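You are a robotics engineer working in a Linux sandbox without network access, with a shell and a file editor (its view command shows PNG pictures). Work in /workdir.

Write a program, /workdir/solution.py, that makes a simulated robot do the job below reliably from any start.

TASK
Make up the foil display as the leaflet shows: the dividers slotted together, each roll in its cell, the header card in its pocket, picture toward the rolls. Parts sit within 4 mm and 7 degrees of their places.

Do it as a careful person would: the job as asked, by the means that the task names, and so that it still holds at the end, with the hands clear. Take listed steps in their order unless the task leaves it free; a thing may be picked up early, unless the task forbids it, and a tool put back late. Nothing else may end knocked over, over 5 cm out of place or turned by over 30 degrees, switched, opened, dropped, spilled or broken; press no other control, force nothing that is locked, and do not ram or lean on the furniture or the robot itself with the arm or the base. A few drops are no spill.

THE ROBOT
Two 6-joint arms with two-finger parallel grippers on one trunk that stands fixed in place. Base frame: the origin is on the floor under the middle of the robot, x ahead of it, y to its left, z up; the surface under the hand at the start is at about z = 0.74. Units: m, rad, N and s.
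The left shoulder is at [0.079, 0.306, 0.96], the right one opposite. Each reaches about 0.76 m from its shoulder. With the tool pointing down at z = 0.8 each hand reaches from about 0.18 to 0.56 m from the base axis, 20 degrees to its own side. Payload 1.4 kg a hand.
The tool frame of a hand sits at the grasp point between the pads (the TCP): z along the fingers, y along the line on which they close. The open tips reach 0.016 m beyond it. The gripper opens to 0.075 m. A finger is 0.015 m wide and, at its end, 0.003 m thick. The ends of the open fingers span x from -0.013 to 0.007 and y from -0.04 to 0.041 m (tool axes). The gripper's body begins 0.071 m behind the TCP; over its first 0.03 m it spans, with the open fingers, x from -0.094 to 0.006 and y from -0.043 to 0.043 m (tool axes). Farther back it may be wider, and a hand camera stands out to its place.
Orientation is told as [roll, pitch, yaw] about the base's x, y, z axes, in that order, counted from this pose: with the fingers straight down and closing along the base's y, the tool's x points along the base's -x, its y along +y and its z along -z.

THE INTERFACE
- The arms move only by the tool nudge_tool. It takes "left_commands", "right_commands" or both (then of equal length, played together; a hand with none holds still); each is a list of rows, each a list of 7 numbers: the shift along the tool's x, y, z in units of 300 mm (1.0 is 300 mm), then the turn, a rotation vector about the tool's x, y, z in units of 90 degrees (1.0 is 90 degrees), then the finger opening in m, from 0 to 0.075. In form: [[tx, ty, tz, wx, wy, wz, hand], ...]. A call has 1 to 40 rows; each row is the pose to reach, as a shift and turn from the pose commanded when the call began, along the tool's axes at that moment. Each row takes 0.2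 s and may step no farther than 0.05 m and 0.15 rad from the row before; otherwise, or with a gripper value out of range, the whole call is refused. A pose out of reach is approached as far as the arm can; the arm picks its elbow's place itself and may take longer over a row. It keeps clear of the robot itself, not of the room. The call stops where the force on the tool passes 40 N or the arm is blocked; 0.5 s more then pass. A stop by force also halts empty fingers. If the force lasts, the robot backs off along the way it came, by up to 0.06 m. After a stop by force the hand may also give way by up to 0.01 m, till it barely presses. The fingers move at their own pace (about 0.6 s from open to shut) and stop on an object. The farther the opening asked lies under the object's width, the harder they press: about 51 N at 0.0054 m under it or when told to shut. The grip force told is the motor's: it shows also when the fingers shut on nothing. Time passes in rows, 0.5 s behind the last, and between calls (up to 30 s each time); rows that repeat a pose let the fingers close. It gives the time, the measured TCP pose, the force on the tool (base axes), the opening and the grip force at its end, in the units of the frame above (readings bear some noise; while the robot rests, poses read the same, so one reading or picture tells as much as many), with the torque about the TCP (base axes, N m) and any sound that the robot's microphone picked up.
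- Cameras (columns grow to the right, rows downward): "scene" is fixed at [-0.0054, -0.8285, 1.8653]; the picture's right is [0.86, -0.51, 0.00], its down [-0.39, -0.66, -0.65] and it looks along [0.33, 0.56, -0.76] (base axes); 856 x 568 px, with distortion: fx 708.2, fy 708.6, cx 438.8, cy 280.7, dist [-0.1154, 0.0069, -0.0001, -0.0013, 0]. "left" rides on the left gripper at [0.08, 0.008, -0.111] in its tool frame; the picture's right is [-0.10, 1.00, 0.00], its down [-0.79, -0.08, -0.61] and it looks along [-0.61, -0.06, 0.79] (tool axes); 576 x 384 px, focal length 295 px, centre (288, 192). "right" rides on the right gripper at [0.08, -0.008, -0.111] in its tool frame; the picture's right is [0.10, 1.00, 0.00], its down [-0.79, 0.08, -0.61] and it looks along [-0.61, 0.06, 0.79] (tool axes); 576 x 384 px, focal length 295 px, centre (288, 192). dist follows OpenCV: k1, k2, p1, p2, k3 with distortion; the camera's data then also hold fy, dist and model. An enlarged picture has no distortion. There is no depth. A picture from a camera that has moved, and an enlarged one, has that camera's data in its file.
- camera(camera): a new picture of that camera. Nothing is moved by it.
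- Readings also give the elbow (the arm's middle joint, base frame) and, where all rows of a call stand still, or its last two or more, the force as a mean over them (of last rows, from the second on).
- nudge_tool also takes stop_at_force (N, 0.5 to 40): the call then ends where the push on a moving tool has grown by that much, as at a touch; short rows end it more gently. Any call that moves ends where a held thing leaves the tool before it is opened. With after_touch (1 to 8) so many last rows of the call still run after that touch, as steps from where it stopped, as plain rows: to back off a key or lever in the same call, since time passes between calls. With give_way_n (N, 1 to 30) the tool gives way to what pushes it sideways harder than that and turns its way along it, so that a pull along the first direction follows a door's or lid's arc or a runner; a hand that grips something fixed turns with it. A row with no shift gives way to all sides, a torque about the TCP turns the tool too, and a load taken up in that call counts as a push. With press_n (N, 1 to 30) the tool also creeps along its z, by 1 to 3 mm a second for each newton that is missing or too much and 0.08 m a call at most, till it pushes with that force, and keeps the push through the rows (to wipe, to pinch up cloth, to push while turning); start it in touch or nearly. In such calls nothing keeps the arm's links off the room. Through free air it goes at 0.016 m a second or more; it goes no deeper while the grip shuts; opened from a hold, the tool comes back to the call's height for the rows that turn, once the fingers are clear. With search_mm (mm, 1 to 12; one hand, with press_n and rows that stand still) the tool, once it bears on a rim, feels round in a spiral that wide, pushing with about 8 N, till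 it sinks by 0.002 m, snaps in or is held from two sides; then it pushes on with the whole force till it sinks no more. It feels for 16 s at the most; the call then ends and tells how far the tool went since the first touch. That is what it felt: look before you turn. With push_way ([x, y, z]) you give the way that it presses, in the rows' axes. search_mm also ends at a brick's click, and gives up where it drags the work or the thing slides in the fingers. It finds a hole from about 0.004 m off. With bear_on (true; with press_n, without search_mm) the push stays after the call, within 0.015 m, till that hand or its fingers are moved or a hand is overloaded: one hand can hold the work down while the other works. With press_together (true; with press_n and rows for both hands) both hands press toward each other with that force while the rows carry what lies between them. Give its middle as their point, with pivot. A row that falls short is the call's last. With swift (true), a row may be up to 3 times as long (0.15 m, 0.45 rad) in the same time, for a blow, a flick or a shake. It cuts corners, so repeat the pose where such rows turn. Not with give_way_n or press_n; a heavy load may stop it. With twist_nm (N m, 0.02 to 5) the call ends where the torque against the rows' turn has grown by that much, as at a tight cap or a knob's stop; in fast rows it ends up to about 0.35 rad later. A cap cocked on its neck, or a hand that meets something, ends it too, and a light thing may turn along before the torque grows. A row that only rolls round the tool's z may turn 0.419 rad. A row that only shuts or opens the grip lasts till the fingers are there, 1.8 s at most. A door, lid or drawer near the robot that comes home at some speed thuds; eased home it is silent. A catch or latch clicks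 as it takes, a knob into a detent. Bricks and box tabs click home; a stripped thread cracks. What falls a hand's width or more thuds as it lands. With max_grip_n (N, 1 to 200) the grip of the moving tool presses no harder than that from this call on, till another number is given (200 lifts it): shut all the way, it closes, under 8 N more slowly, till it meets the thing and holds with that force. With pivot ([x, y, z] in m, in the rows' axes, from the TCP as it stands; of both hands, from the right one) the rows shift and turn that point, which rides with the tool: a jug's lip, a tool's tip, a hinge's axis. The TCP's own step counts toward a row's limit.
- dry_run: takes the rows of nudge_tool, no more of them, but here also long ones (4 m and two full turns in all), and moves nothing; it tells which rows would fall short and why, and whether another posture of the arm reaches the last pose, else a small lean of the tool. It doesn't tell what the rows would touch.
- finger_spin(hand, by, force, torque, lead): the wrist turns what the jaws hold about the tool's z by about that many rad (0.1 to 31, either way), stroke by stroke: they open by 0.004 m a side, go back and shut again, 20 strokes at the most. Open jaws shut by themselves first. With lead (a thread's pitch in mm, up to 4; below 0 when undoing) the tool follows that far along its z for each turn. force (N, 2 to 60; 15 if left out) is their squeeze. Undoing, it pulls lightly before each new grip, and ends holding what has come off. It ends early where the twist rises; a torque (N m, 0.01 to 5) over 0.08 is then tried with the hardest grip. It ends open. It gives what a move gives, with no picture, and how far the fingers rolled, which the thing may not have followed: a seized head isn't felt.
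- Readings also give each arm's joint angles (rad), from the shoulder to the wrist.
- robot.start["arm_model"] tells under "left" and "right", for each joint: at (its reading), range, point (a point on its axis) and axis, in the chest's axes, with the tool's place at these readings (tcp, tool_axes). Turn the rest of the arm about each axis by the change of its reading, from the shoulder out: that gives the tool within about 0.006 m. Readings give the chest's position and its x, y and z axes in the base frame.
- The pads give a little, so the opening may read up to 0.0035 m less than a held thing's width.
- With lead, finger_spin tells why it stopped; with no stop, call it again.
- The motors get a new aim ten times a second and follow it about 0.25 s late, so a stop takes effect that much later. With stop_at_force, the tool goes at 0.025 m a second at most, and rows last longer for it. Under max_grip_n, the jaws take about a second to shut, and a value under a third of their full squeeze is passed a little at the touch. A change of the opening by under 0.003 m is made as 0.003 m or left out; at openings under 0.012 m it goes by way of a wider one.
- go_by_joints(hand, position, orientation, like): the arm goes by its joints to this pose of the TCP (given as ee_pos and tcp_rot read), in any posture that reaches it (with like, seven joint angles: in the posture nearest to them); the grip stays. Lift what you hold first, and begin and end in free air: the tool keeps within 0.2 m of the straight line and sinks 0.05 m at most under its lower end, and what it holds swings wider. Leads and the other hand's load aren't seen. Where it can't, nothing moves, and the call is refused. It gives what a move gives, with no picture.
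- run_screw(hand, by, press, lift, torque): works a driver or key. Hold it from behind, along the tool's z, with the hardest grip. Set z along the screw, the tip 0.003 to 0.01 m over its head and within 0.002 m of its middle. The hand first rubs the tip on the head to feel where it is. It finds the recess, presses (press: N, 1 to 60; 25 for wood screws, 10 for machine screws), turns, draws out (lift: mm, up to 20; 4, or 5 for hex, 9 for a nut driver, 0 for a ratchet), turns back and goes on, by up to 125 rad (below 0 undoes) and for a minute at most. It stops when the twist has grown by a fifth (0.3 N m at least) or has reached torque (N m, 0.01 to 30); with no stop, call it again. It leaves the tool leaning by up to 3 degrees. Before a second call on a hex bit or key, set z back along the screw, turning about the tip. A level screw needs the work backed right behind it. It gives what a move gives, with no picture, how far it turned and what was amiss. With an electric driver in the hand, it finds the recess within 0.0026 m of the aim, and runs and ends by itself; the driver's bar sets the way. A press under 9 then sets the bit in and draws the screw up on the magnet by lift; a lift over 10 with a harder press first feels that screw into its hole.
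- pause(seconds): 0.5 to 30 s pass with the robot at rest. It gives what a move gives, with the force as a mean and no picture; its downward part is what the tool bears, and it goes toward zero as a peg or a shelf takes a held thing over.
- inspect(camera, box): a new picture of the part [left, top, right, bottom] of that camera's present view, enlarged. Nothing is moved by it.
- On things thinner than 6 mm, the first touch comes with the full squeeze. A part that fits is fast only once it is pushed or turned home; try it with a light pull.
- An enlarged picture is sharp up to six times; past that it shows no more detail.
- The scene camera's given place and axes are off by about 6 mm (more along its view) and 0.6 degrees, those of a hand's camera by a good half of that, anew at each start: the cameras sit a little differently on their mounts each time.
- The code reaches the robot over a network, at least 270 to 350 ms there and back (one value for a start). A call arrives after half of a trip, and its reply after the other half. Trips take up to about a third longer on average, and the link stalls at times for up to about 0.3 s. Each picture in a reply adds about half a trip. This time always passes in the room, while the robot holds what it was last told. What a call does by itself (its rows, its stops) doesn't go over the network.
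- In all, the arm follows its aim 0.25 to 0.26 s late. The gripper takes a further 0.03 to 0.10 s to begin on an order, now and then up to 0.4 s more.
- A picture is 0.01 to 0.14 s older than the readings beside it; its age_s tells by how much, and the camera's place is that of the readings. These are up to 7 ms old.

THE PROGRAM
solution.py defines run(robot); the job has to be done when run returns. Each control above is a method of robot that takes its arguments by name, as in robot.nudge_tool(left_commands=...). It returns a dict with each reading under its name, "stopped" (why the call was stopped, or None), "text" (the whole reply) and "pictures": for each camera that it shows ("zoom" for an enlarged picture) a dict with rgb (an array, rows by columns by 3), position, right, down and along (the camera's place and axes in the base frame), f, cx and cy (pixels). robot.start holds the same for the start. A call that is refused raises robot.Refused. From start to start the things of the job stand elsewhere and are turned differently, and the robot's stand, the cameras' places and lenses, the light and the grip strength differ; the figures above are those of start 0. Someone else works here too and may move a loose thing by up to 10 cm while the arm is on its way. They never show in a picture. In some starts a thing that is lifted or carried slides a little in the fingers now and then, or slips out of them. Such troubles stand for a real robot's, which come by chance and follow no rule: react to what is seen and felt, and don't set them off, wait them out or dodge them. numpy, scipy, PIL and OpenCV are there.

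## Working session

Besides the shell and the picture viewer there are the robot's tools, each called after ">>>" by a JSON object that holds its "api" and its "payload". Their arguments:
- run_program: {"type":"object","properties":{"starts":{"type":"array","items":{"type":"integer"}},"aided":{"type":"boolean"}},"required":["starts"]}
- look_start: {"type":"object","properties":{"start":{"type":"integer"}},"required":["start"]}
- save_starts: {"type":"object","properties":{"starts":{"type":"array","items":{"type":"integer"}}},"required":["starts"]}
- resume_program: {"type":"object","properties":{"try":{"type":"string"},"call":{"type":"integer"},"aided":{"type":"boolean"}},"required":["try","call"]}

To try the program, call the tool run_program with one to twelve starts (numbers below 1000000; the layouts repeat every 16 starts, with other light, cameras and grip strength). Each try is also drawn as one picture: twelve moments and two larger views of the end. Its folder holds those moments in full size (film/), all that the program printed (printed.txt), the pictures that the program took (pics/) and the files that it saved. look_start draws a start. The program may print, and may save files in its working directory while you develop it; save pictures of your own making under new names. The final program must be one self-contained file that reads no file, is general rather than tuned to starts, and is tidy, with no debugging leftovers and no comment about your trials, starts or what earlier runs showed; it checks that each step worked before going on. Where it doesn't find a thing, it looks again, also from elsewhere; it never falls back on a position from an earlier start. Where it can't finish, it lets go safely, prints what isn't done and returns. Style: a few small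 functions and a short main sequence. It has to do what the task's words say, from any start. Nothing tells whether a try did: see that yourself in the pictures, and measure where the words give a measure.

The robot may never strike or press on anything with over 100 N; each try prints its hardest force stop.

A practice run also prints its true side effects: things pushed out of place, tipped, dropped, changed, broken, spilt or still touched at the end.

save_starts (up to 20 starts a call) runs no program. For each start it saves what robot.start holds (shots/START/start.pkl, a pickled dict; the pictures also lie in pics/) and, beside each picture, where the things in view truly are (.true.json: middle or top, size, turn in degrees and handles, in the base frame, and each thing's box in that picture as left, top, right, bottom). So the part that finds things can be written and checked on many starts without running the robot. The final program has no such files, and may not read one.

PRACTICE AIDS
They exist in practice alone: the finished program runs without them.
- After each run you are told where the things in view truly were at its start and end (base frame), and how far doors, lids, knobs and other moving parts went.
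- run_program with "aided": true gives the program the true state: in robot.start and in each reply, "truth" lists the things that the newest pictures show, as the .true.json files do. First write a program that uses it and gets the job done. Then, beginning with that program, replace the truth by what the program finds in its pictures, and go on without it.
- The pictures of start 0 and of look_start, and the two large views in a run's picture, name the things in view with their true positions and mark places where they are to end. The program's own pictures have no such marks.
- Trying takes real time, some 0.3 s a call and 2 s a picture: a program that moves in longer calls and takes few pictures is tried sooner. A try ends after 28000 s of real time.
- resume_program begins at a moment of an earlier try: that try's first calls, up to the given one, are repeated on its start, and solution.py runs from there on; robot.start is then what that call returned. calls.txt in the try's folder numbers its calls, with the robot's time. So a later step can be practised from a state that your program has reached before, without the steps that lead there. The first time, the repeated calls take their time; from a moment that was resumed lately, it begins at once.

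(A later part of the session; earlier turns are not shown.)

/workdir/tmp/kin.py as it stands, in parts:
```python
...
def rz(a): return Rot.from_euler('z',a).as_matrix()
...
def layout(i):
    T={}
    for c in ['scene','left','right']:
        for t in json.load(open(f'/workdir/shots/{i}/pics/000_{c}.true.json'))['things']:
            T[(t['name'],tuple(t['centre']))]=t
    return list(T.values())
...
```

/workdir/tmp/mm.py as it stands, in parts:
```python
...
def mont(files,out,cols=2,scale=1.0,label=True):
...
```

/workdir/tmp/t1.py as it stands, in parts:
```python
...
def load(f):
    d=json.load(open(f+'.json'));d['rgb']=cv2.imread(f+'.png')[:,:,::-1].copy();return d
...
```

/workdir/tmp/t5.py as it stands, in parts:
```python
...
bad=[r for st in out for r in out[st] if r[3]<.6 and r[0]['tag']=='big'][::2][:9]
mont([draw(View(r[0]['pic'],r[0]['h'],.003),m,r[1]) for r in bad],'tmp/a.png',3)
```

```bash
cd /workdir; ls; ls dev tmp runs; cat dev/base0.py; cat dev/vis0.py
```

```text
dev
pics
runs
shots
solution.py
start0
tmp
dev:
base0.py
e1.py
e2.py
e3.py
vis0.py

runs:
002_start1
003_start13
004_start6
005_start6
006_start22
006_start7
006_start8

tmp:
a.png
b.png
boxfit.pkl
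e3fit.pkl
e3fit2.pkl
kin.py
kin0.py
m0.png
m1.png
m2.png
m3.png
mm.py
mont.py
t1.py
t2.py
t3.py
t4.py
t5.py
t6.py
t7.py
import numpy as np, time, pickle, cv2
from scipy.spatial.transform import Rotation as Rot
np.set_printoptions(precision=4,suppress=True,linewidth=170)
R0=np.diag([-1.,1,-1])
def rz(a): return Rot.from_euler('z',a).as_matrix()
def ry(a): return Rot.from_euler('y',a).as_matrix()
def rx(a): return Rot.from_euler('x',a).as_matrix()
L1=0.264;L2=np.hypot(.245,.06);A2=np.arctan2(.06,.245)
def ik(h,p,R):
    s=1 if h=='left' else -1
    W=p-R@np.array([0.044,0,0.1663])-np.array([.06,.3*s,.96])
    az=np.arctan2(W[1],W[0]);Rl=rz(-az)@R;z=Rl[:,2]
    lat=np.arcsin(z[1]);pit=np.arctan2(z[0],-z[2])
    r=np.hypot(W[0],W[1])-.02-.074*np.sin(pit);hh=W[2]+.074*np.cos(pit)
    d=np.hypot(r,hh)
    M=(ry(-pit)@rx(lat)).T@Rl@R0
    roll=np.arctan2(M[1,0],M[0,0])
    dd=min(d,L1+L2-1e-9)
    e=np.arccos((dd*dd-L1*L1-L2*L2)/(2*L1*L2))
    q2=np.arctan2(r,hh)-np.arctan2(L2*np.sin(e),L1+L2*np.cos(e))
    q4=e+A2
    q5=np.pi-pit-q2-q4
    return np.array([-s*az,q2,q4,q5,np.pi/2+s*lat,s*roll]),d
def fk(h,q):
    s=1 if h=='left' else -1
    R=rz(-s*q[0]);p=np.array([.06,.3*s,.96])+R@[.02,0,0]
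    R=R@ry(q[1]);p=p+R@[0,0,.264]
    R=R@ry(q[2]-np.pi/2);p=p+R@[.245,0,.06]
    R=R@ry(q[3]-np.pi/2);p=p+R@[0,0,-.074]
    R=R@rx(s*(q[4]-np.pi/2))@rz(s*q[5])
    return p+R@[-.044,0,-.1663],R@R0
def rotof(r): return Rot.from_euler('xyz',r).as_matrix()@R0
def ori(yaw,tilt=0,roll=0): return rz(np.radians(yaw))@ry(-np.radians(tilt))@rx(np.radians(roll))@R0
LOG=[]
class Arm:
    def __init__(s,robot,h):
        s.robot,s.h=robot,h
        s.read(robot.start);s.cp,s.cR=s.p.copy(),s.R.copy();s.open=robot.start[h+'_opening']
        s.open=min(s.open,.075)
    def read(s,r):
        s.r=r;s.p=np.array(r[s.h+'_ee_pos']);s.R=rotof(r[s.h+'_tcp_rot']);s.q=np.delete(r[s.h+'_joint angles'],2);s.F=np.array(r[s.h+'_ft_force'])
    def rows(s,poses,**kw):
        rows=[list(np.r_[s.cR.T@(p-s.cp)/.3,Rot.from_matrix(s.cR.T@R).as_rotvec()/(np.pi/2),s.open]) for p,R in poses]
        r=s.robot.nudge_tool(**{s.h+'_commands':[[float(x) for x in w] for w in rows]},**kw)
        s.cp,s.cR=poses[-1][0].copy(),poses[-1][1].copy();s.read(r)
        LOG.append(dict(kind='move',h=s.h,cp=s.cp,cR=s.cR,p=s.p,R=s.R,q=s.q,F=s.F,stopped=r['stopped'],truth=r.get('truth'),clock=r['clock'],opening=r[s.h+'_opening']))
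        if r['stopped']: print('STOP',r['stopped'])
        return r
    def go(s,p,R=None,step=.03,hold=0,**kw):
        p=np.array(p,float);R=s.cR if R is None else R
        w=Rot.from_matrix(s.cR.T@R).as_rotvec()
        n=max(1,int(np.ceil(max(np.linalg.norm(p-s.cp)/step,np.linalg.norm(w)/.12))))
        P=[(s.cp+(p-s.cp)*k/n,s.cR@Rot.from_rotvec(w*k/n).as_matrix()) for k in range(1,n+1)]+[(p,R)]*hold
        for i in range(0,len(P),40): r=s.rows(P[i:i+40],**kw)
        return r
    def report(s,tag=''):
        qc,d=ik(s.h,s.cp,s.cR);qm,_=ik(s.h,s.p,s.R)
        print(tag,'p',s.p,'dp',np.round((s.p-s.cp)*1e3,1),'dq',np.round((qm-qc)*1e3,1),'d %.3f'%d,'F',s.F,'op',s.r[s.h+'_opening'],s.r[s.h+'_grasp_force'],'t',s.r['clock'])
    def settle(s,p,R,n=3):
        for i in range(n):
            s.go(s.cp+(np.array(p)-s.p),R@s.R.T@s.cR)
    def pic(s,box=None,tag=''):
        r=s.robot.camera(camera=s.h) if box is None else s.robot.inspect(camera=s.h,box=box)
        P=r['pictures'][s.h if box is None else 'zoom']
        LOG.append(dict(kind='pic',h=s.h,pic=P,p=s.p,R=s.R,q=s.q,tag=tag,truth=r.get('truth'),box=box))
        return P
def save():
    pickle.dump(LOG,open('log.pkl','wb'))
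def truth(r,name): return [t for t in r['truth'] if name in t['name']]
LO=np.array([-2.583,-1.536,0.241,-1.536,0.035,-2.059]);HI=np.array([3.019,2.059,3.054,1.536,3.107,2.059])
def feasible(h,p,R,m=.08):
    q,d=ik(h,np.array(p),R)
    return d<.505 and np.all(q>LO+m) and np.all(q<HI-m)
def campose(h,p,R):
    s=1 if h=='left' else -1
    return p+R@[.08,.008*s,-.111],R@np.array([[-.10*s,.995,0],[-.79,-.08*s,-.61],[-.61,-.06*s,.79]]).T
def zoombox(h,p,R,X,margin=25):
    c,C=campose(h,p,R);Y=(X-c)@C;uv=294.9*Y[:,:2]/Y[:,2:]+[288,192]
    lo=np.maximum(uv.min(0)-margin,0);hi=np.minimum(uv.max(0)+margin,[576,384])
    return [int(x) for x in np.r_[lo,hi]]
import numpy as np, cv2, pickle
from scipy.spatial.transform import Rotation as Rot
def pose(R=np.eye(3),p=(0,0,0)):
    T=np.eye(4);T[:3,:3]=R;T[:3,3]=p;return T
def apply(T,X): return np.asarray(X)@T[:3,:3].T+T[:3,3]
inv=np.linalg.inv
def turn(v): return Rot.from_rotvec(v).as_matrix()
TINT={'table':((85,115,90),(85,115,90)),'maroon':((115,55,58),(60,32,30)),'cream':((170,160,140),(105,97,82)),'wood':((150,115,75),(75,60,32))}
NAMES=list(TINT);LOGC=np.log(np.array([TINT[n] for n in NAMES],float)+8)
class View:
    def __init__(s,pic,hand=None,opening=0.):
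        s.rgb=pic['rgb'];s.f=pic['f'];s.c=np.array([pic['cx'],pic['cy']])-.5
        R=np.stack([pic['right'],pic['down'],pic['along']],1);U,_,V=np.linalg.svd(R)
        s.T=pose(U@V,pic['position'])
        s.lin=cv2.GaussianBlur(s.rgb.astype(np.float32),(0,0),.7)+8;s.log=np.log(s.lin);s.log=np.dstack([s.log,3*np.clip(s.log[...,1]-s.log[...,0],.0,.17)])
        s.free=np.full(s.rgb.shape[:2],255,np.uint8)
        if hand:
            k=opening/.075
            for shut,wide in FINGERS:
                uv=np.array(shut)*(1-k)+np.array(wide)*k-[288,192]
                if hand=='right': uv[:,0]*=-1
                cv2.fillPoly(s.free,[np.int32(uv*s.f/294.9+s.c)],0)
    def px(s,Xc): return s.f*Xc[...,:2]/Xc[...,2:]+s.c
    def rays(s,uv): return np.concatenate([(uv-s.c)/s.f,np.ones(uv.shape[:-1]+(1,))],-1)
    def at(s,im,uv): return cv2.remap(im,uv[...,0].astype(np.float32),uv[...,1].astype(np.float32),cv2.INTER_LINEAR)
FINGERS=[([(272,138),(296,138),(300,400),(110,400),(130,290),(180,272),(245,190)],[(196,144),(222,144),(224,400),(110,400),(48,300),(150,195),(172,172)]),
 ([(280,138),(303,138),(335,190),(400,275),(490,320),(490,400),(280,400)],[(358,130),(380,130),(430,185),(560,290),(560,310),(490,400),(378,400)]),
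 ([(130,282),(400,280),(400,400),(130,400)],[(200,325),(285,325),(285,282),(480,275),(480,400),(130,400)][2:])]
class Model:
    def __init__(s,blocks,step=.004):
        B=np.array([b[1:] for b in blocks],float).reshape(-1,3,2);B.sort(2)
        s.lo,s.hi=B[:,:,0],B[:,:,1];s.mat=np.array([NAMES.index(b[0]) for b in blocks]);s.step=step
        P,D,I,W=[],[],[],[]
        for i,(lo,hi) in enumerate(zip(s.lo,s.hi)):
            for a in range(3):
                n=int(round((hi[a]-lo[a])/step))
                for k in range(4 if n else 0):
                    w=np.insert(np.tile([k%2,k//2],(n,1)).astype(float),a,(np.arange(n)+.5)/n,1)
                    W.append(w);D.append(np.tile(np.eye(3)[a],(n,1)));I+=[i]*n
        s.W,s.D,s.I=np.vstack(W),np.vstack(D),np.array(I)
        s.P=s.lo[s.I]+s.W*(s.hi-s.lo)[s.I]
        k=np.abs(s.P[:,2])>1e-6;s.P,s.W,s.D,s.I=s.P[k],s.W[k],s.D[k],s.I[k]
    def cast(s,o,d):
        d=np.where(np.abs(d)<1e-9,1e-9,d)[:,None]
        a,b=(s.lo-o)/d,(s.hi-o)/d
        near=np.minimum(a,b);t=near.max(2)
        t=np.where((t<np.maximum(a,b).min(2))&(t>0),t,np.inf)
        i=t.argmin(1);k=np.arange(len(i));t=t[k,i]
        return t,np.where(t<np.inf,s.mat[i],0),np.where(t<np.inf,near[k,i].argmax(1),2)
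def edges(v,m,T,mixed=False):
    C=inv(v.T)@T;o=inv(C)[:3,3]
    X=apply(C,m.P);i=np.flatnonzero(X[:,2]>.03);uv=v.px(X[i])
    i=i[v.at(v.free,uv[None])[0]>250]
    if len(i): i=i[m.cast(o,m.P[i]-o)[0]>.998]
    uv=v.px(X[i]);t=v.px(X[i]+m.D[i]@C[:3,:3].T*1e-4)-uv
    ln=np.linalg.norm(t,axis=1,keepdims=True)
    n=t[:,::-1]*[1,-1]/(ln+1e-12)
    (ta,ma,fa),(tb,mb,fb)=[m.cast(o,v.rays(uv+g*1.2*n)@C[:3,:3]) for g in(-1,1)]
    dc=LOGC[mb,(fb!=2)*1]-LOGC[ma,(fa!=2)*1]
    ok=(np.abs(dc).sum(1)>0)&(ln[:,0]>.25e-4*v.f/X[i,2])
    if mixed: ok&=ma!=mb
    dc=dc[ok];side=((mb==0)*1.-(ma==0))[ok,None]
    grey=dc.mean(1,keepdims=True)
    w=grey+2.5*(dc-grey);w/=np.linalg.norm(w,axis=1,keepdims=True)
    return i[ok],uv[ok],n[ok],np.c_[w*(side==0),side]
def match(v,uv,n,dc,reach):
    s=np.arange(-reach-2,reach+2.1,.5)
    q=uv[:,None]+s[None,:,None]*n[:,None]
    w=weights(dc)
    pr=(v.at(v.log,q)*w[:,None]).sum(2)
    fr=v.at(v.free,q)>250
    g=(pr[:,4:]-pr[:,:-4])*(fr[:,4:]&fr[:,:-4]);s=s[2:-2]
    peak=np.zeros_like(g);c=g[:,1:-1]
    peak[:,1:-1]=c*((c>=g[:,:-2])&(c>g[:,2:])&(g[:,:-2]!=0)&(g[:,2:]!=0))
    k=(np.minimum(peak,.35)*np.exp(-.5*(s/(.8*reach))**2)).argmax(1).clip(1,len(s)-2);j=np.arange(len(k))
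    off=s[k];d=np.arange(-2.5,2.6,.5)
    for _ in range(2):
        pr=v.at(v.lin,uv[:,None]+(off[:,None]+d)[...,None]*n[:,None])
        step=pr[:,-2]-pr[:,1]
        step=step-.6*step.mean(1,keepdims=True)*(np.abs(w[:,:3].sum(1,keepdims=True))<1)
        g=np.maximum((np.diff(pr,axis=1)*step[:,None]).sum(2),0)**2+1e-9
        off=off+(g*(d[1:]-.25)).sum(1)/g.sum(1)
    return off,peak[j,k]>.06
def fit(views,m,T,reaches=(24,16,10,6,4,3,3),sig=(.03,.03,.03,.1,.1,.1)):
    T0=T;
    for reach in reaches:
        obs=[]
        for v in views:
            i,uv,n,dc=edges(v,m,T,reach>5)
            if len(i)==0: continue
            off,ok=match(v,uv,n,dc,reach)
            obs.append((v,i[ok],uv[ok]+n[ok]*off[ok,None],n[ok],len(i)))
        for it in range(6):
            J,r=[],[]
            for v,i,uv,n,_ in obs:
                C=inv(v.T)@T;X=apply(C,m.P[i])
                g=np.c_[n,-(n*X[:,:2]).sum(1)/X[:,2]]*v.f/X[:,2:]@C[:3,:3]
                J.append(np.c_[g,np.cross(m.P[i],g)]);r.append(((uv-v.px(X))*n).sum(1))
            J,r=np.vstack(J),np.concatenate(r)
            sc=max(.6,reach*.5*.7**it)
            w=1/(1+(r/sc)**2)**2/max(1,sc)**2*.2
            E=inv(T)@T0;e=np.r_[E[:3,3],Rot.from_matrix(E[:3,:3]).as_rotvec()]
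            L=np.diag(1/np.array(sig)**2)
            H=J.T@(J*w[:,None])+L
            d=np.linalg.solve(H,J.T@(w*r)+L@e)
            T=T@pose(turn(d[3:]),d[:3])
    return T,dict(q=(np.abs(r)<1.2).sum()/sum(o[4] for o in obs),n=len(r),sd=np.sqrt(np.diag(inv(H))),obs=obs,rms=np.median(np.abs(r)))
def draw(v,m,T,scale=1,im=None):
    if im is None: im=cv2.resize(v.rgb[:,:,::-1],None,fx=scale,fy=scale,interpolation=cv2.INTER_CUBIC)
    i,uv,n,dc=edges(v,m,T)
    if len(i)==0: return im
    off,ok=match(v,uv,n,dc,3)
    for p,o,k in zip(uv,off,ok):
        cv2.circle(im,tuple(np.int32(((p+.5)*scale-.5)*16)),16,(0,255,0) if k and abs(o)<1.2 else (255,0,255),-1,cv2.LINE_AA,4)
    return im
def box_blocks(p):
    W,F,B,t,H,HB,fl,xi,ti,tb,rib,rh,rx,rc,rg,rt=[p[k]/1000 for k in 'W F B t H HB fl xi ti tb rib rh rx rc rg rt'.split()]
    w=W/2
    o=[('maroon',-F,-F+t,-w,w,0,H),('maroon',-F+t,F,w-t,w,0,H),('maroon',-F+t,F,-w+t,-w,0,H),
       ('maroon',xi,xi+ti,-w+t,w-t,0,p['HI']/1000),('maroon',B-tb,B,-p['wb']/1000,p['wb']/1000,0,HB),('cream',-F+t,xi,-w+t,w-t,0,fl)]
    for a in(-1,1):
        for b in(-1,1):
            for c in(-1,1):
                o.append(('cream',rc+a*rx+b*rg,rc+a*rx+b*(rg+rt),c*(w-t),c*(w-t-rib),fl,rh))
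    return o
BOXP=dict(W=133.1,F=71,B=71.1,t=3.8,H=36,HB=43.5,HI=36,fl=4.4,xi=58.5,ti=3.9,tb=3.8,wb=62.6,rib=4,rh=34,rx=21.3,rc=-4.4,rg=2,rt=3)
def weights(dc):
    return dc
def sweep(v,m,T,radius=40,turns=(0,),stride=2):
    soft=cv2.GaussianBlur(v.log,(0,0),stride*.8)
    G=np.concatenate([cv2.Sobel(soft,-1,1,0),cv2.Sobel(soft,-1,0,1)],2)*(stride/4)*(v.free>0)[...,None]
    pad=radius+1;G=np.pad(G,((pad,pad),(pad,pad),(0,0)))
    best=(-1,T)
    for a in turns:
        Ta=T@pose(turn([0,0,a]))
        i,uv,n,dc=edges(v,m,Ta,True)
        if len(i)<20: continue
        w=weights(dc);w=np.c_[w*n[:,:1],w*n[:,1:]].astype(np.float32)
        S=0
        for (x,y),k in zip(np.int32(uv+1.5),w):
            S=S+np.clip(G[y:y+2*radius+1:stride,x:x+2*radius+1:stride]@k,-.05,.2)
        S=S/len(i)/.2
        y,x=np.unravel_index(S.argmax(),S.shape)
        if S[y,x]>best[0]:
            c=uv.mean(0);a0,a1=v.rays(c),v.rays(c+np.array([x,y])*stride-radius)
            z=apply(inv(v.T)@Ta,m.P[i]).mean(0)[2]
            best=(S[y,x],pose(p=v.T[:3,:3]@(a1/np.linalg.norm(a1)-a0/np.linalg.norm(a0))*z*np.linalg.norm(a0))@Ta)
    return best
```

```bash
cd /workdir; cat dev/e3.py; cat tmp/kin.py | head -80; cat tmp/mm.py; ls shots/0 shots/0/pics; cat shots/0/pics/*left*.true.json | head -120
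```

```text
def run(robot):
    rng=np.random.default_rng(1)
    t=truth(robot.start,'box')[0];b=np.array(t['centre']);th=t['yaw']+90
    X=np.array([b+rz(np.radians(th))@[x,y,z] for x in(-.071,.071) for y in(-.067,.067) for z in(-.02,.02)])
    A={h:Arm(robot,h) for h in('left','right')}
    for h,s in(('left',1),('right',-1)):
        L=A[h];L.open=.003;home=(np.array([.28,.3*s,.96]),ori(0))
        O=A['right' if s>0 else 'left'];O.go([.28,-.33*s,.96],ori(0))
        L.go([.3,.15*s,.95],ori(0,10))
        n=0
        while n<14:
            yaw=rng.uniform(-120,10)*s;R=ori(yaw,rng.uniform(-15,25),rng.uniform(-5,5))
            z=rng.uniform(.84,.9);c,C=campose(h,np.zeros(3),R);d=C@[0,-.27,1];p=b-d*((z+c[2]-b[2])/-d[2])-c
            w=Rot.from_matrix(L.cR.T@R).as_rotvec()
            if not all(feasible(h,L.cp+(p-L.cp)*k,L.cR@Rot.from_rotvec(w*k).as_matrix()) for k in(.25,.5,.75,1)): continue
            n+=1
            L.go(p,R,hold=1);L.report();L.pic(zoombox(h,L.p,L.R,X),'big')
            if n in(5,10):
                for k in range(10):
                    L.go(p+rng.normal(0,.002,3),Rot.from_rotvec(rng.normal(0,.015,3)).as_matrix()@R);L.pic(zoombox(h,L.p,L.R,X),'small')
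        L.go([.3,.15*s,.95],ori(0,10))
    save()
import numpy as np,json,pickle
from scipy.spatial.transform import Rotation as Rot
np.set_printoptions(precision=4,suppress=True,linewidth=170)
R0=np.diag([-1.,1,-1])
def rz(a): return Rot.from_euler('z',a).as_matrix()
def ry(a): return Rot.from_euler('y',a).as_matrix()
def rx(a): return Rot.from_euler('x',a).as_matrix()
L1=0.264;L2=np.hypot(.245,.06);A2=np.arctan2(.06,.245)
LO=np.array([-2.583,-1.536,0.241,-1.536,0.035,-2.059]);HI=np.array([3.019,2.059,3.054,1.536,3.107,2.059])
def ik(h,p,R):
    s=1 if h=='left' else -1
    W=p-R@np.array([0.044,0,0.1663])-np.array([.06,.3*s,.96])
    az=np.arctan2(W[1],W[0]);Rl=rz(-az)@R;z=Rl[:,2]
    lat=np.arcsin(z[1]);pit=np.arctan2(z[0],-z[2])
    r=np.hypot(W[0],W[1])-.02-.074*np.sin(pit);hh=W[2]+.074*np.cos(pit)
    d=np.hypot(r,hh)
    M=(ry(-pit)@rx(lat)).T@Rl@R0
    roll=np.arctan2(M[1,0],M[0,0])
    dd=min(d,L1+L2-1e-9)
    e=np.arccos((dd*dd-L1*L1-L2*L2)/(2*L1*L2))
    q2=np.arctan2(r,hh)-np.arctan2(L2*np.sin(e),L1+L2*np.cos(e))
    q4=e+A2
    q5=np.pi-pit-q2-q4
    return np.array([-s*az,q2,q4,q5,np.pi/2-s*(-lat),s*roll]),d
def fk(h,q):
    s=1 if h=='left' else -1
    R=rz(-s*q[0]);p=np.array([.06,.3*s,.96])+R@[.02,0,0]
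    R=R@ry(q[1]);p=p+R@[0,0,.264]
    R=R@ry(q[2]-np.pi/2);p=p+R@[.245,0,.06]
    R=R@ry(q[3]-np.pi/2);p=p+R@[0,0,-.074]
    R=R@rx(s*(q[4]-np.pi/2))@rz(s*q[5])
    return p+R@[-.044,0,-.1663],R@R0
def rotof(r): return Rot.from_euler('xyz',r).as_matrix()@R0
def layout(i):
    T={}
    for c in ['scene','left','right']:
        for t in json.load(open(f'/workdir/shots/{i}/pics/000_{c}.true.json'))['things']:
            T[(t['name'],tuple(t['centre']))]=t
    return list(T.values())
if __name__=='__main__':
  for i in (0,1):
    s=pickle.load(open(f'shots/{i}/start.pkl','rb'))
    for h in('left','right'):
        q=np.delete(s[h+'_joint angles'],2)
        print(q,ik(h,np.array(s[h+'_ee_pos']),rotof(s[h+'_tcp_rot'])),fk(h,q)[0],s[h+'_ee_pos'])
  def ok(h,p,R):
    q,d=ik(h,p,R)
    return d<0.508 and np.all(q>LO+.05) and np.all(q<HI-.05)
  def rng(h,c,yaw,zs):
    # tool yaw, tilt about closing axis
    o=[b for b in range(-50,81,5) if all(ok(h,np.r_[c,z],rz(yaw)@ry(-np.radians(b))@R0) for z in zs)]
    return f'{o[0]}..{o[-1]}' if o else '-'
  for i in range(16):
    T=layout(i)
    box=T[0];th=np.radians(box['yaw']+90);b=np.array(box['centre'][:2]);f=np.array([np.cos(th),np.sin(th)]);l=np.array([-f[1],f[0]])
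    D=[t for t in T if 'divider' in t['name']];C=[t for t in T if 'card' in t['name']][0];ph=np.radians(C['yaw']+90)
    print(i,'box',b,round(np.degrees(th)),'rest',round(np.degrees(ph)))
    for h in('left','right'):
      for sg in(-1,1):
        o=[rng(h,d['centre'][:2],ph+sg*np.pi/2,(.78,.82)) for d in D]
        o+=['| cross']+[rng(h,b+f*u,th+sg*np.pi/2,(.78,.84)) for u in(-.026,.017)]
        o+=['| card',rng(h,C['centre'][:2],ph+sg*np.pi/2,(.87,.90)),rng(h,b+f*.064,th+sg*np.pi/2,(.87,.93))]
        if sg==-1:o+=['| long']+[rng(h,b-f*.0045+l*u,th,(.78,.84)) for u in(.021,-.021)]
        print('   ',h[0],sg,' '.join(f'{x:8s}' for x in o))
import sys,cv2,numpy as np
def mont(files,out,cols=2,scale=1.0,label=True):
    ims=[]
    for f in files:
        im=cv2.imread(f) if isinstance(f,str) else f
        if scale!=1: im=cv2.resize(im,None,fx=scale,fy=scale,interpolation=cv2.INTER_CUBIC if scale>1 else cv2.INTER_AREA)
        if label and isinstance(f,str): cv2.putText(im,f.split('/')[-1],(5,15),0,0.5,(0,255,255),1)
        ims.append(im)
    h=max(i.shape[0] for i in ims);w=max(i.shape[1] for i in ims)
    rows=(len(ims)+cols-1)//cols
    M=np.zeros((rows*h,cols*w,3),np.uint8)
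    for k,i in enumerate(ims): M[k//cols*h:k//cols*h+i.shape[0],k%cols*w:k%cols*w+i.shape[1]]=i
    cv2.imwrite(out,M)
if __name__=='__main__':
    mont(sys.argv[4:],sys.argv[1],int(sys.argv[2]),float(sys.argv[3]))
shots/0:
pics
start.pkl

shots/0/pics:
000_left.json
000_left.png
000_left.true.json
000_right.json
000_right.png
000_right.true.json
000_scene.json
000_scene.png
000_scene.true.json
{"time_s": 0.0, "things": [{"name": "display box", "centre": [0.467, -0.068, 0.762], "size": [0.133, 0.142, 0.044], "yaw": -76.0, "tilt": 0, "foot_top_z": [0.74, 0.784], "box": [0, 169, 69, 269]}, {"name": "slotted divider", "centre": [0.436, 0.237, 0.766], "size": [0.124, 0.003, 0.04], "yaw": -94.0, "tilt": 0, "foot_top_z": [0.746, 0.786], "box": [132, 180, 232, 200]}, {"name": "slotted divider", "centre": [0.481, 0.233, 0.766], "size": [0.124, 0.003, 0.04], "yaw": -94.0, "tilt": 0, "foot_top_z": [0.746, 0.786], "box": [143, 205, 236, 226]}, {"name": "slotted divider", "centre": [0.526, 0.23, 0.766], "size": [0.124, 0.003, 0.04], "yaw": -94.0, "tilt": 180, "foot_top_z": [0.746, 0.786], "box": [222, 228, 240, 248]}, {"name": "slotted divider", "centre": [0.571, 0.227, 0.766], "size": [0.124, 0.003, 0.04], "yaw": -94.0, "tilt": 180, "foot_top_z": [0.746, 0.786], "box": [222, 248, 243, 268]}, {"name": "header card", "centre": [0.613, 0.224, 0.821], "size": [0.123, 0.003, 0.15], "yaw": -94.0, "tilt": 2, "foot_top_z": [0.746, 0.896], "box": [221, 266, 246, 353]}, {"name": "gold foil roll", "centre": [0.456, -0.346, 0.772], "size": [0.037, 0.037, 0.064], "yaw": -104.0, "tilt": 0, "foot_top_z": [0.74, 0.804]}, {"name": "silver foil roll", "centre": [0.386, -0.201, 0.772], "size": [0.037, 0.037, 0.064], "yaw": -101.0, "tilt": 0, "foot_top_z": [0.74, 0.804]}, {"name": "orange foil roll",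 "centre": [0.628, -0.21, 0.772], "size": [0.037, 0.037, 0.064], "yaw": -84.0, "tilt": 0, "foot_top_z": [0.74, 0.804]}, {"name": "red foil roll", "centre": [0.331, -0.389, 0.772], "size": [0.037, 0.037, 0.064], "yaw": -82.0, "tilt": 0, "foot_top_z": [0.74, 0.804]}, {"name": "pink foil roll", "centre": [0.608, -0.15, 0.772], "size": [0.037, 0.037, 0.064], "yaw": -75.0, "tilt": 0, "foot_top_z": [0.74, 0.804], "box": [0, 269, 20, 302]}, {"name": "purple foil roll", "centre": [0.545, -0.216, 0.772], "size": [0.037, 0.037, 0.064], "yaw": -58.0, "tilt": 0, "foot_top_z": [0.74, 0.804]}, {"name": "blue foil roll", "centre": [0.311, -0.168, 0.772], "size": [0.037, 0.037, 0.064], "yaw": -101.0, "tilt": 0, "foot_top_z": [0.74, 0.804]}, {"name": "green foil roll", "centre": [0.596, -0.386, 0.772], "size": [0.037, 0.037, 0.064], "yaw": -122.0, "tilt": 0, "foot_top_z": [0.74, 0.804]}, {"name": "black foil roll", "centre": [0.45, -0.208, 0.772], "size": [0.037, 0.037, 0.064], "yaw": -118.0, "tilt": 0, "foot_top_z": [0.74, 0.804]}, {"name": "small letter t block", "centre": [0.37, 0.49, 0.752], "size": [0.014, 0.019, 0.023], "yaw": -98.0, "tilt": 0, "foot_top_z": [0.74, 0.763], "box": [366, 111, 385, 133]}]}
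```

View /workdir/start0/pics/000_scene.png

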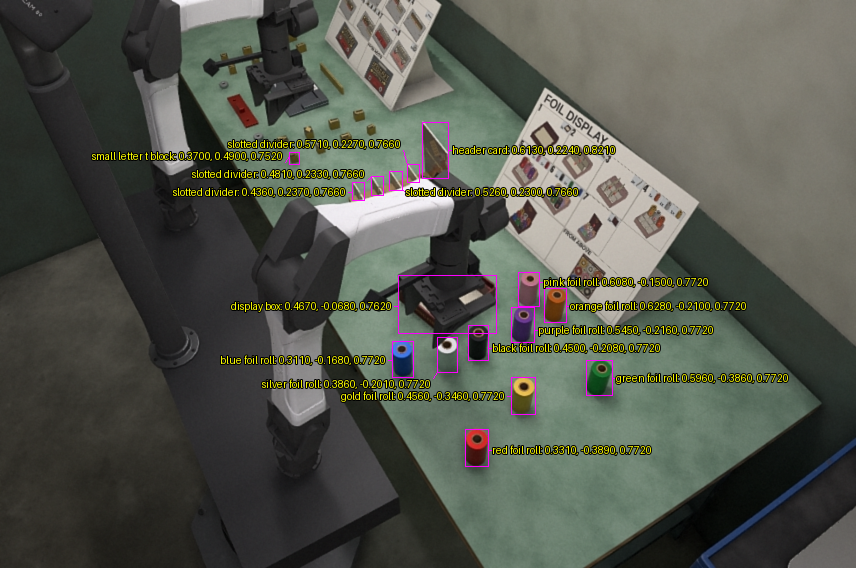

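```bash
cd /workdir; cat > tmp/lay.py <<'E'
import sys;sys.path.insert(0,'tmp')
from kin import *
import cv2
COL=dict(gold=(40,180,220),silver=(200,200,200),orange=(0,120,255),red=(0,0,220),pink=(180,130,255),purple=(160,40,130),blue=(220,80,20),green=(30,160,30),black=(20,20,20))
ims=[]
S=450
def px(p): return (int((0.55-p[1])*S),int((0.80-p[0])*S))
for i in range(16):
    im=np.full((int(.62*S),int(1.02*S),3),255,np.uint8)
    for t in layout(i):
        c=np.array(t['centre']);a=np.radians(t['yaw']);s=t['size']
        if 'roll' in t['name'] and 'foil' in t['name']:
            cv2.circle(im,px(c),int(.0185*S),COL[t['name'].split()[0]],-1)
        else:
            P=[c[:2]+rz(a)[:2,:2]@[u*s[0]/2,v*s[1]/2] for u,v in((1,1),(1,-1),(-1,-1),(-1,1))]
            cv2.polylines(im,[np.array([px(p) for p in P])],True,(0,0,128) if 'box' in t['name'] else (90,90,90),1)
    for s in(1,-1):
        cv2.circle(im,px((.06,.3*s)),int(.48*S),(255,200,200),1)
    cv2.line(im,px((.25,.55)),px((.25,-.5)),(0,200,0),1)
    cv2.putText(im,str(i),(5,20),0,.7,(0,0,0),2)
    cv2.rectangle(im,(0,0),im.shape[1::-1],(0,0,0),1)
    ims.append(im)
from mm import mont
mont(ims,'tmp/a.png',4)
E
python3 tmp/lay.py
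```

```text
(no output)
```

View /workdir/tmp/a.png

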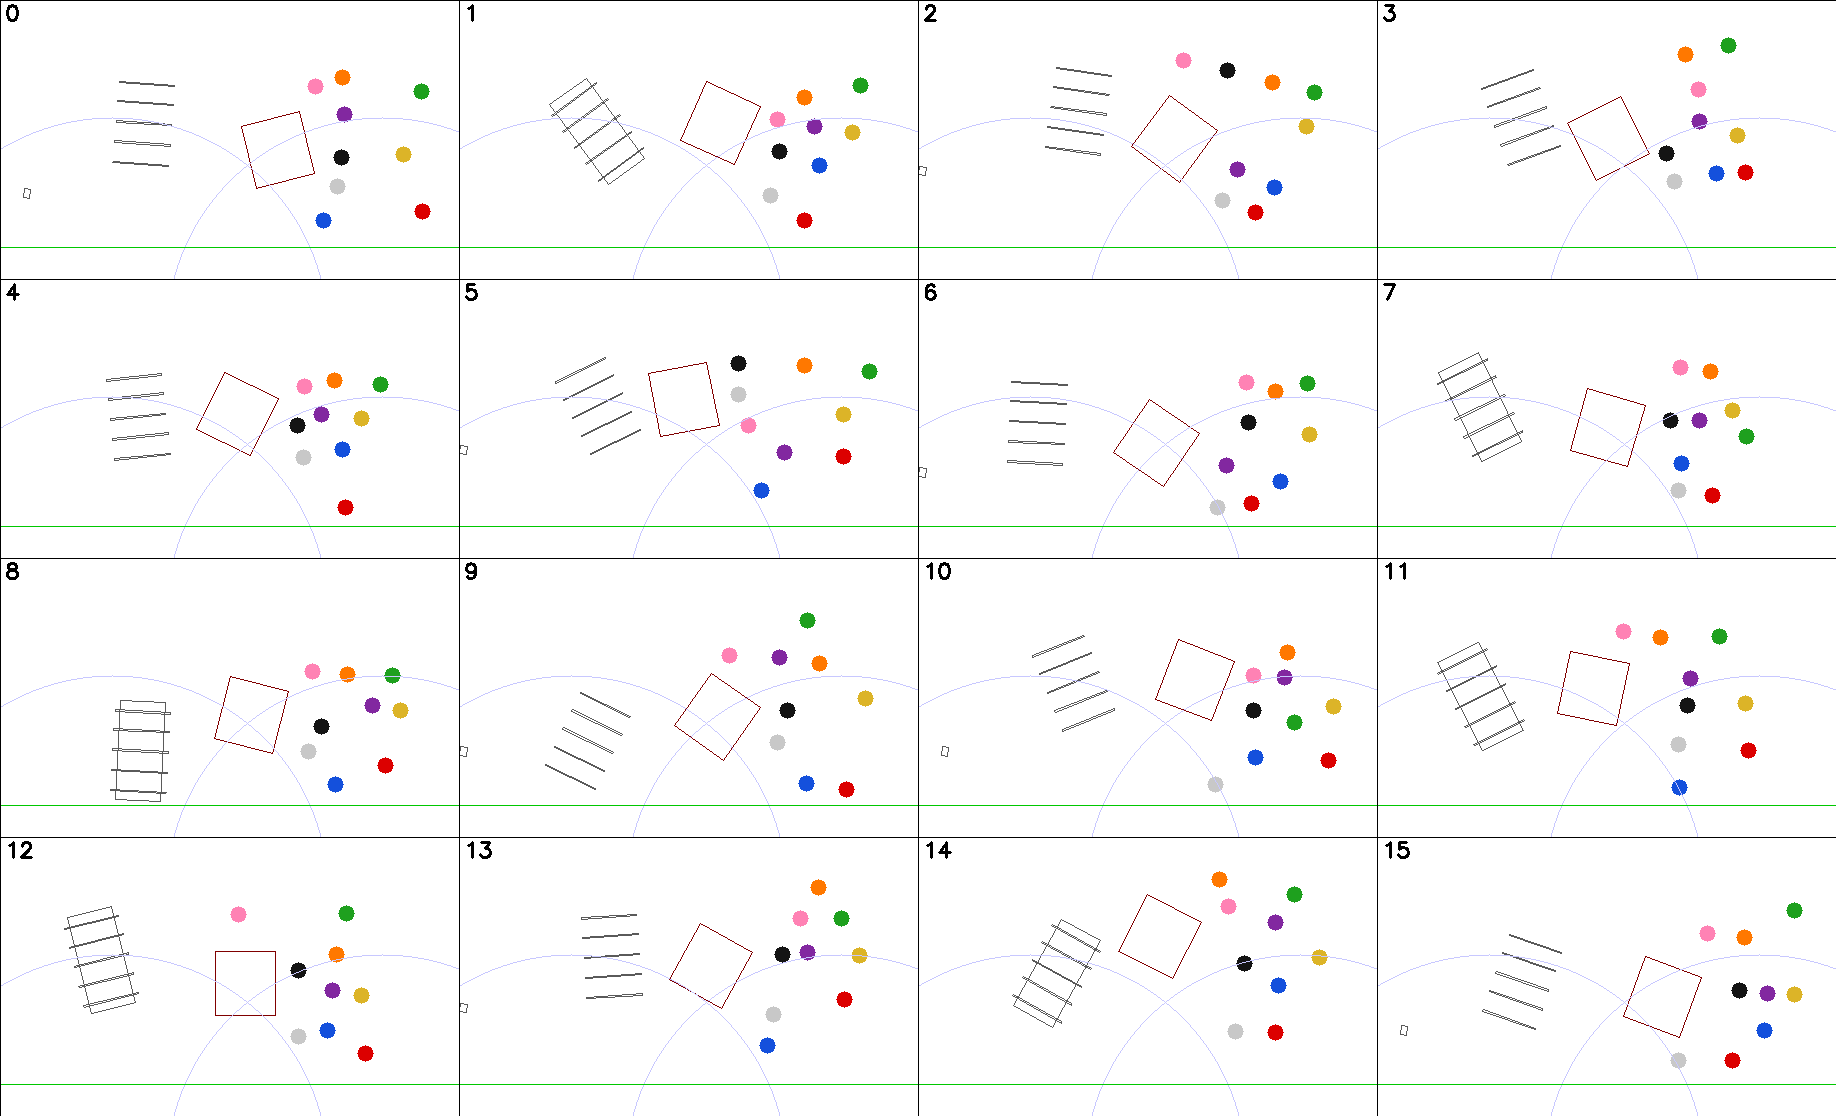

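```bash
cd /workdir; cat tmp/t6.py; echo ------; cat tmp/t7.py; python3 -c "
import pickle
D=pickle.load(open('tmp/e3fit2.pkl','rb'))
print(type(D),len(D))
k=list(D)[0] if isinstance(D,dict) else 0
print(k,type(D[k]));print(D[k][0] if isinstance(D[k],list) else D[k])
"
```

```text
import sys;sys.path[:0]=['dev','tmp']
from vis0 import *
from base0 import ik,fk,rz,ry,rx,R0
from scipy.optimize import least_squares
np.set_printoptions(precision=2,suppress=True,linewidth=170)
out=pickle.load(open('tmp/e3fit.pkl','rb'))
m=Model(box_blocks(BOXP));rng=np.random.default_rng(0)
new={}
for st,rows in out.items():
    new[st]=[]
    for l,T,T0,q,s in rows:
        v=View(l['pic'],l['h'],.003)
        for k in range(12):
            if q>.86: break
            T1=T@pose(turn(rng.normal(0,.035,3)),rng.normal(0,.004,3))
            s,T1=sweep(v,m,T1,radius=24,stride=2)
            T1,info=fit([v],m,T1,(16,12,8,6,4,3,3),sig=(.02,.02,.02,.08,.08,.08))
            if info['q']>q: T,q=T1,info['q']
        new[st].append((l,T,T0,q,v.T))
    print(st,np.array([r[3] for r in new[st]]).min())
pickle.dump(new,open('tmp/e3fit2.pkl','wb'))
------
import sys;sys.path[:0]=['dev','tmp']
from vis0 import *
from base0 import ik,fk,rz,ry,rx,R0
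np.set_printoptions(precision=2,suppress=True,linewidth=170)
out=pickle.load(open('tmp/e3fit2.pkl','rb'))
for st in (8,22):
  for l,T,T0,q,Tc in out[st][:34]:
    # true tool pose = T0 T^-1 (read tool pose)
    A=pose(l['R'],l['p']);B=T0@inv(T)@A
    qq=ik(l['h'],l['p'],l['R'])[0]
    az=rz(-qq[0]*(1 if l['h']=='left' else -1))
    print(l['h'][0],l['tag'][0],'%.2f'%q,'dp',az.T@(B[:3,3]-A[:3,3])*1e3,'dr',az.T@Rot.from_matrix(B[:3,:3]@A[:3,:3].T).as_rotvec(degrees=True),'dq',(ik(l['h'],B[:3,3],B[:3,:3])[0]-qq)*1e3,qq)
<class 'dict'> 3
8 <class 'list'>
({'kind': 'pic', 'h': 'left', 'pic': {'position': array([0.3456, 0.1773, 0.9682]), 'right': array([ 0.8586,  0.5124, -0.0177]), 'down': array([ 0.2663, -0.4161,  0.8695]), 'along': array([ 0.4381, -0.7512, -0.4938]), 'f': 534.2, 'cx': 290.7, 'cy': 347.8, 'age_s': 0.108, 'rgb': array([[[132, 142, 113],
        [137, 147, 118],
        [146, 157, 128],
        ...,
        [151, 165, 133],
        [151, 165, 134],
        [150, 163, 133]],

       [[144, 154, 125],
        [144, 154, 126],
        [146, 157, 128],
        ...,
        [153, 165, 134],
        [152, 165, 133],
        [150, 164, 132]],

       [[147, 156, 127],
        [145, 154, 126],
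        [146, 155, 127],
        ...,
        [153, 165, 134],
        [152, 164, 132],
        [153, 165, 133]],

       ...,

       [[120, 129, 104],
        [121, 130, 105],
        [122, 131, 105],
        ...,
        [ 75,  41,  65],
        [111,  69, 115],
        [116,  66, 126]],

       [[126, 136, 110],
        [128, 137, 112],
        [127, 137, 111],
        ...,
        [ 86,  42,  61],
        [114,  68, 113],
        [116,  66, 124]],

       [[121, 131, 104],
        [125, 136, 109],
        [124, 134, 108],
        ...,
        [ 99,  45,  59],
        [108,  60, 100],
        [114,  64, 120]]], shape=(384, 576, 3), dtype=uint8)}, 'p': array([0.4034, 0.0759, 0.8969]), 'R': array([[-0.5620298 ,  0.80659001,  0.18312582],
       [ 0.73503867,  0.58858791, -0.33657456],
       [-0.37926332, -0.05456037, -0.92367879]]), 'q': array([ 0.536,  0.405,  1.669,  0.724,  1.374, -0.36 ]), 'tag': 'big', 'truth': [{'name': 'display box', 'centre': [0.451, -0.009, 0.762], 'size': [0.133, 0.142, 0.044], 'yaw': -104.0, 'tilt': 0, 'foot_top_z': [0.74, 0.784]}, {'name': 'slotted divider', 'centre': [0.281, 0.243, 0.766], 'size': [0.124, 0.003, 0.04], 'yaw': -93.0, 'tilt': 0, 'foot_top_z': [0.746, 0.786]}, {'name': 'slotted divider', 'centre': [0.326, 0.24, 0.766], 'size': [0.124, 0.003, 0.04], 'yaw': -93.0, 'tilt': 0, 'foot_top_z': [0.746, 0.786]}, {'name': 'slotted divider', 'centre': [0.371, 0.238, 0.766], 'size': [0.124, 0.003, 0.04], 'yaw': -93.0, 'tilt': 180, 'foot_top_z': [0.746, 0.786]}, {'name': 'slotted divider', 'centre': [0.416, 0.235, 0.766], 'size': [0.124, 0.003, 0.04], 'yaw': -93.0, 'tilt': 180, 'foot_top_z': [0.746, 0.786]}, {'name': 'header card', 'centre': [0.458, 0.232, 0.821], 'size': [0.123, 0.003, 0.15], 'yaw': -93.0, 'tilt': 2, 'foot_top_z': [0.746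, 0.896]}, {'name': 'gold foil roll', 'centre': [0.461, -0.341, 0.772], 'size': [0.037, 0.037, 0.064], 'yaw': -80.0, 'tilt': 0, 'foot_top_z': [0.74, 0.804]}, {'name': 'silver foil roll', 'centre': [0.371, -0.135, 0.772], 'size': [0.037, 0.037, 0.064], 'yaw': -93.0, 'tilt': 0, 'foot_top_z': [0.74, 0.804]}, {'name': 'orange foil roll', 'centre': [0.541, -0.222, 0.772], 'size': [0.037, 0.037, 0.064], 'yaw': -111.0, 'tilt': 0, 'foot_top_z': [0.74, 0.804]}, {'name': 'red foil roll', 'centre': [0.34, -0.306, 0.772], 'size': [0.037, 0.037, 0.064], 'yaw': -107.0, 'tilt': 0, 'foot_top_z': [0.74, 0.804]}, {'name': 'pink foil roll', 'centre': [0.548, -0.145, 0.772], 'size': [0.037, 0.037, 0.064], 'yaw': -95.0, 'tilt': 0, 'foot_top_z': [0.74, 0.804]}, {'name': 'purple foil roll', 'centre': [0.473, -0.278, 0.772], 'size': [0.037, 0.037, 0.064], 'yaw': -90.0, 'tilt': 0, 'foot_top_z': [0.74, 0.804]}, {'name': 'blue foil roll', 'centre': [0.296, -0.196, 0.772], 'size': [0.037, 0.037, 0.064], 'yaw': -102.0, 'tilt': 0, 'foot_top_z': [0.74, 0.804]}, {'name': 'green foil roll', 'centre': [0.539, -0.323, 0.772], 'size': [0.037, 0.037, 0.064], 'yaw': -118.0, 'tilt': 0, 'foot_top_z': [0.74, 0.804]}, {'name': 'black foil roll', 'centre': [0.426, -0.164, 0.772], 'size': [0.037, 0.037, 0.064], 'yaw': -85.0, 'tilt': 0, 'foot_top_z': [0.74, 0.804]}, {'name': 'slotted rest', 'centre': [0.371, 0.238, 0.749], 'size': [0.1, 0.22, 0.018], 'yaw': -93.0, 'tilt': 0, 'foot_top_z': [0.74, 0.758]}], 'box': [158, 0, 415, 212]}, array([[ 0.95130448,  0.30122443, -0.06544942,  0.4513519 ],
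       [-0.29795994,  0.95298261,  0.05517259, -0.02462303],
       [ 0.07899149, -0.03298463,  0.99632944,  0.75477756],
       [ 0.        ,  0.        ,  0.        ,  1.        ]]), array([[ 0.97029573,  0.2419219 ,  0.        ,  0.451     ],
       [-0.2419219 ,  0.97029573, -0.        , -0.009     ],
       [-0.        ,  0.        ,  1.        ,  0.74      ],
       [ 0.        ,  0.        ,  0.        ,  1.        ]]), np.float64(0.9119318181818182), array([[ 0.85857258,  0.26629519,  0.43810958,  0.3456    ],
       [ 0.51238557, -0.41613851, -0.75119223,  0.1773    ],
       [-0.01772461,  0.86943407, -0.49373093,  0.9682    ],
       [ 0.        ,  0.        ,  0.        ,  1.        ]]))
```

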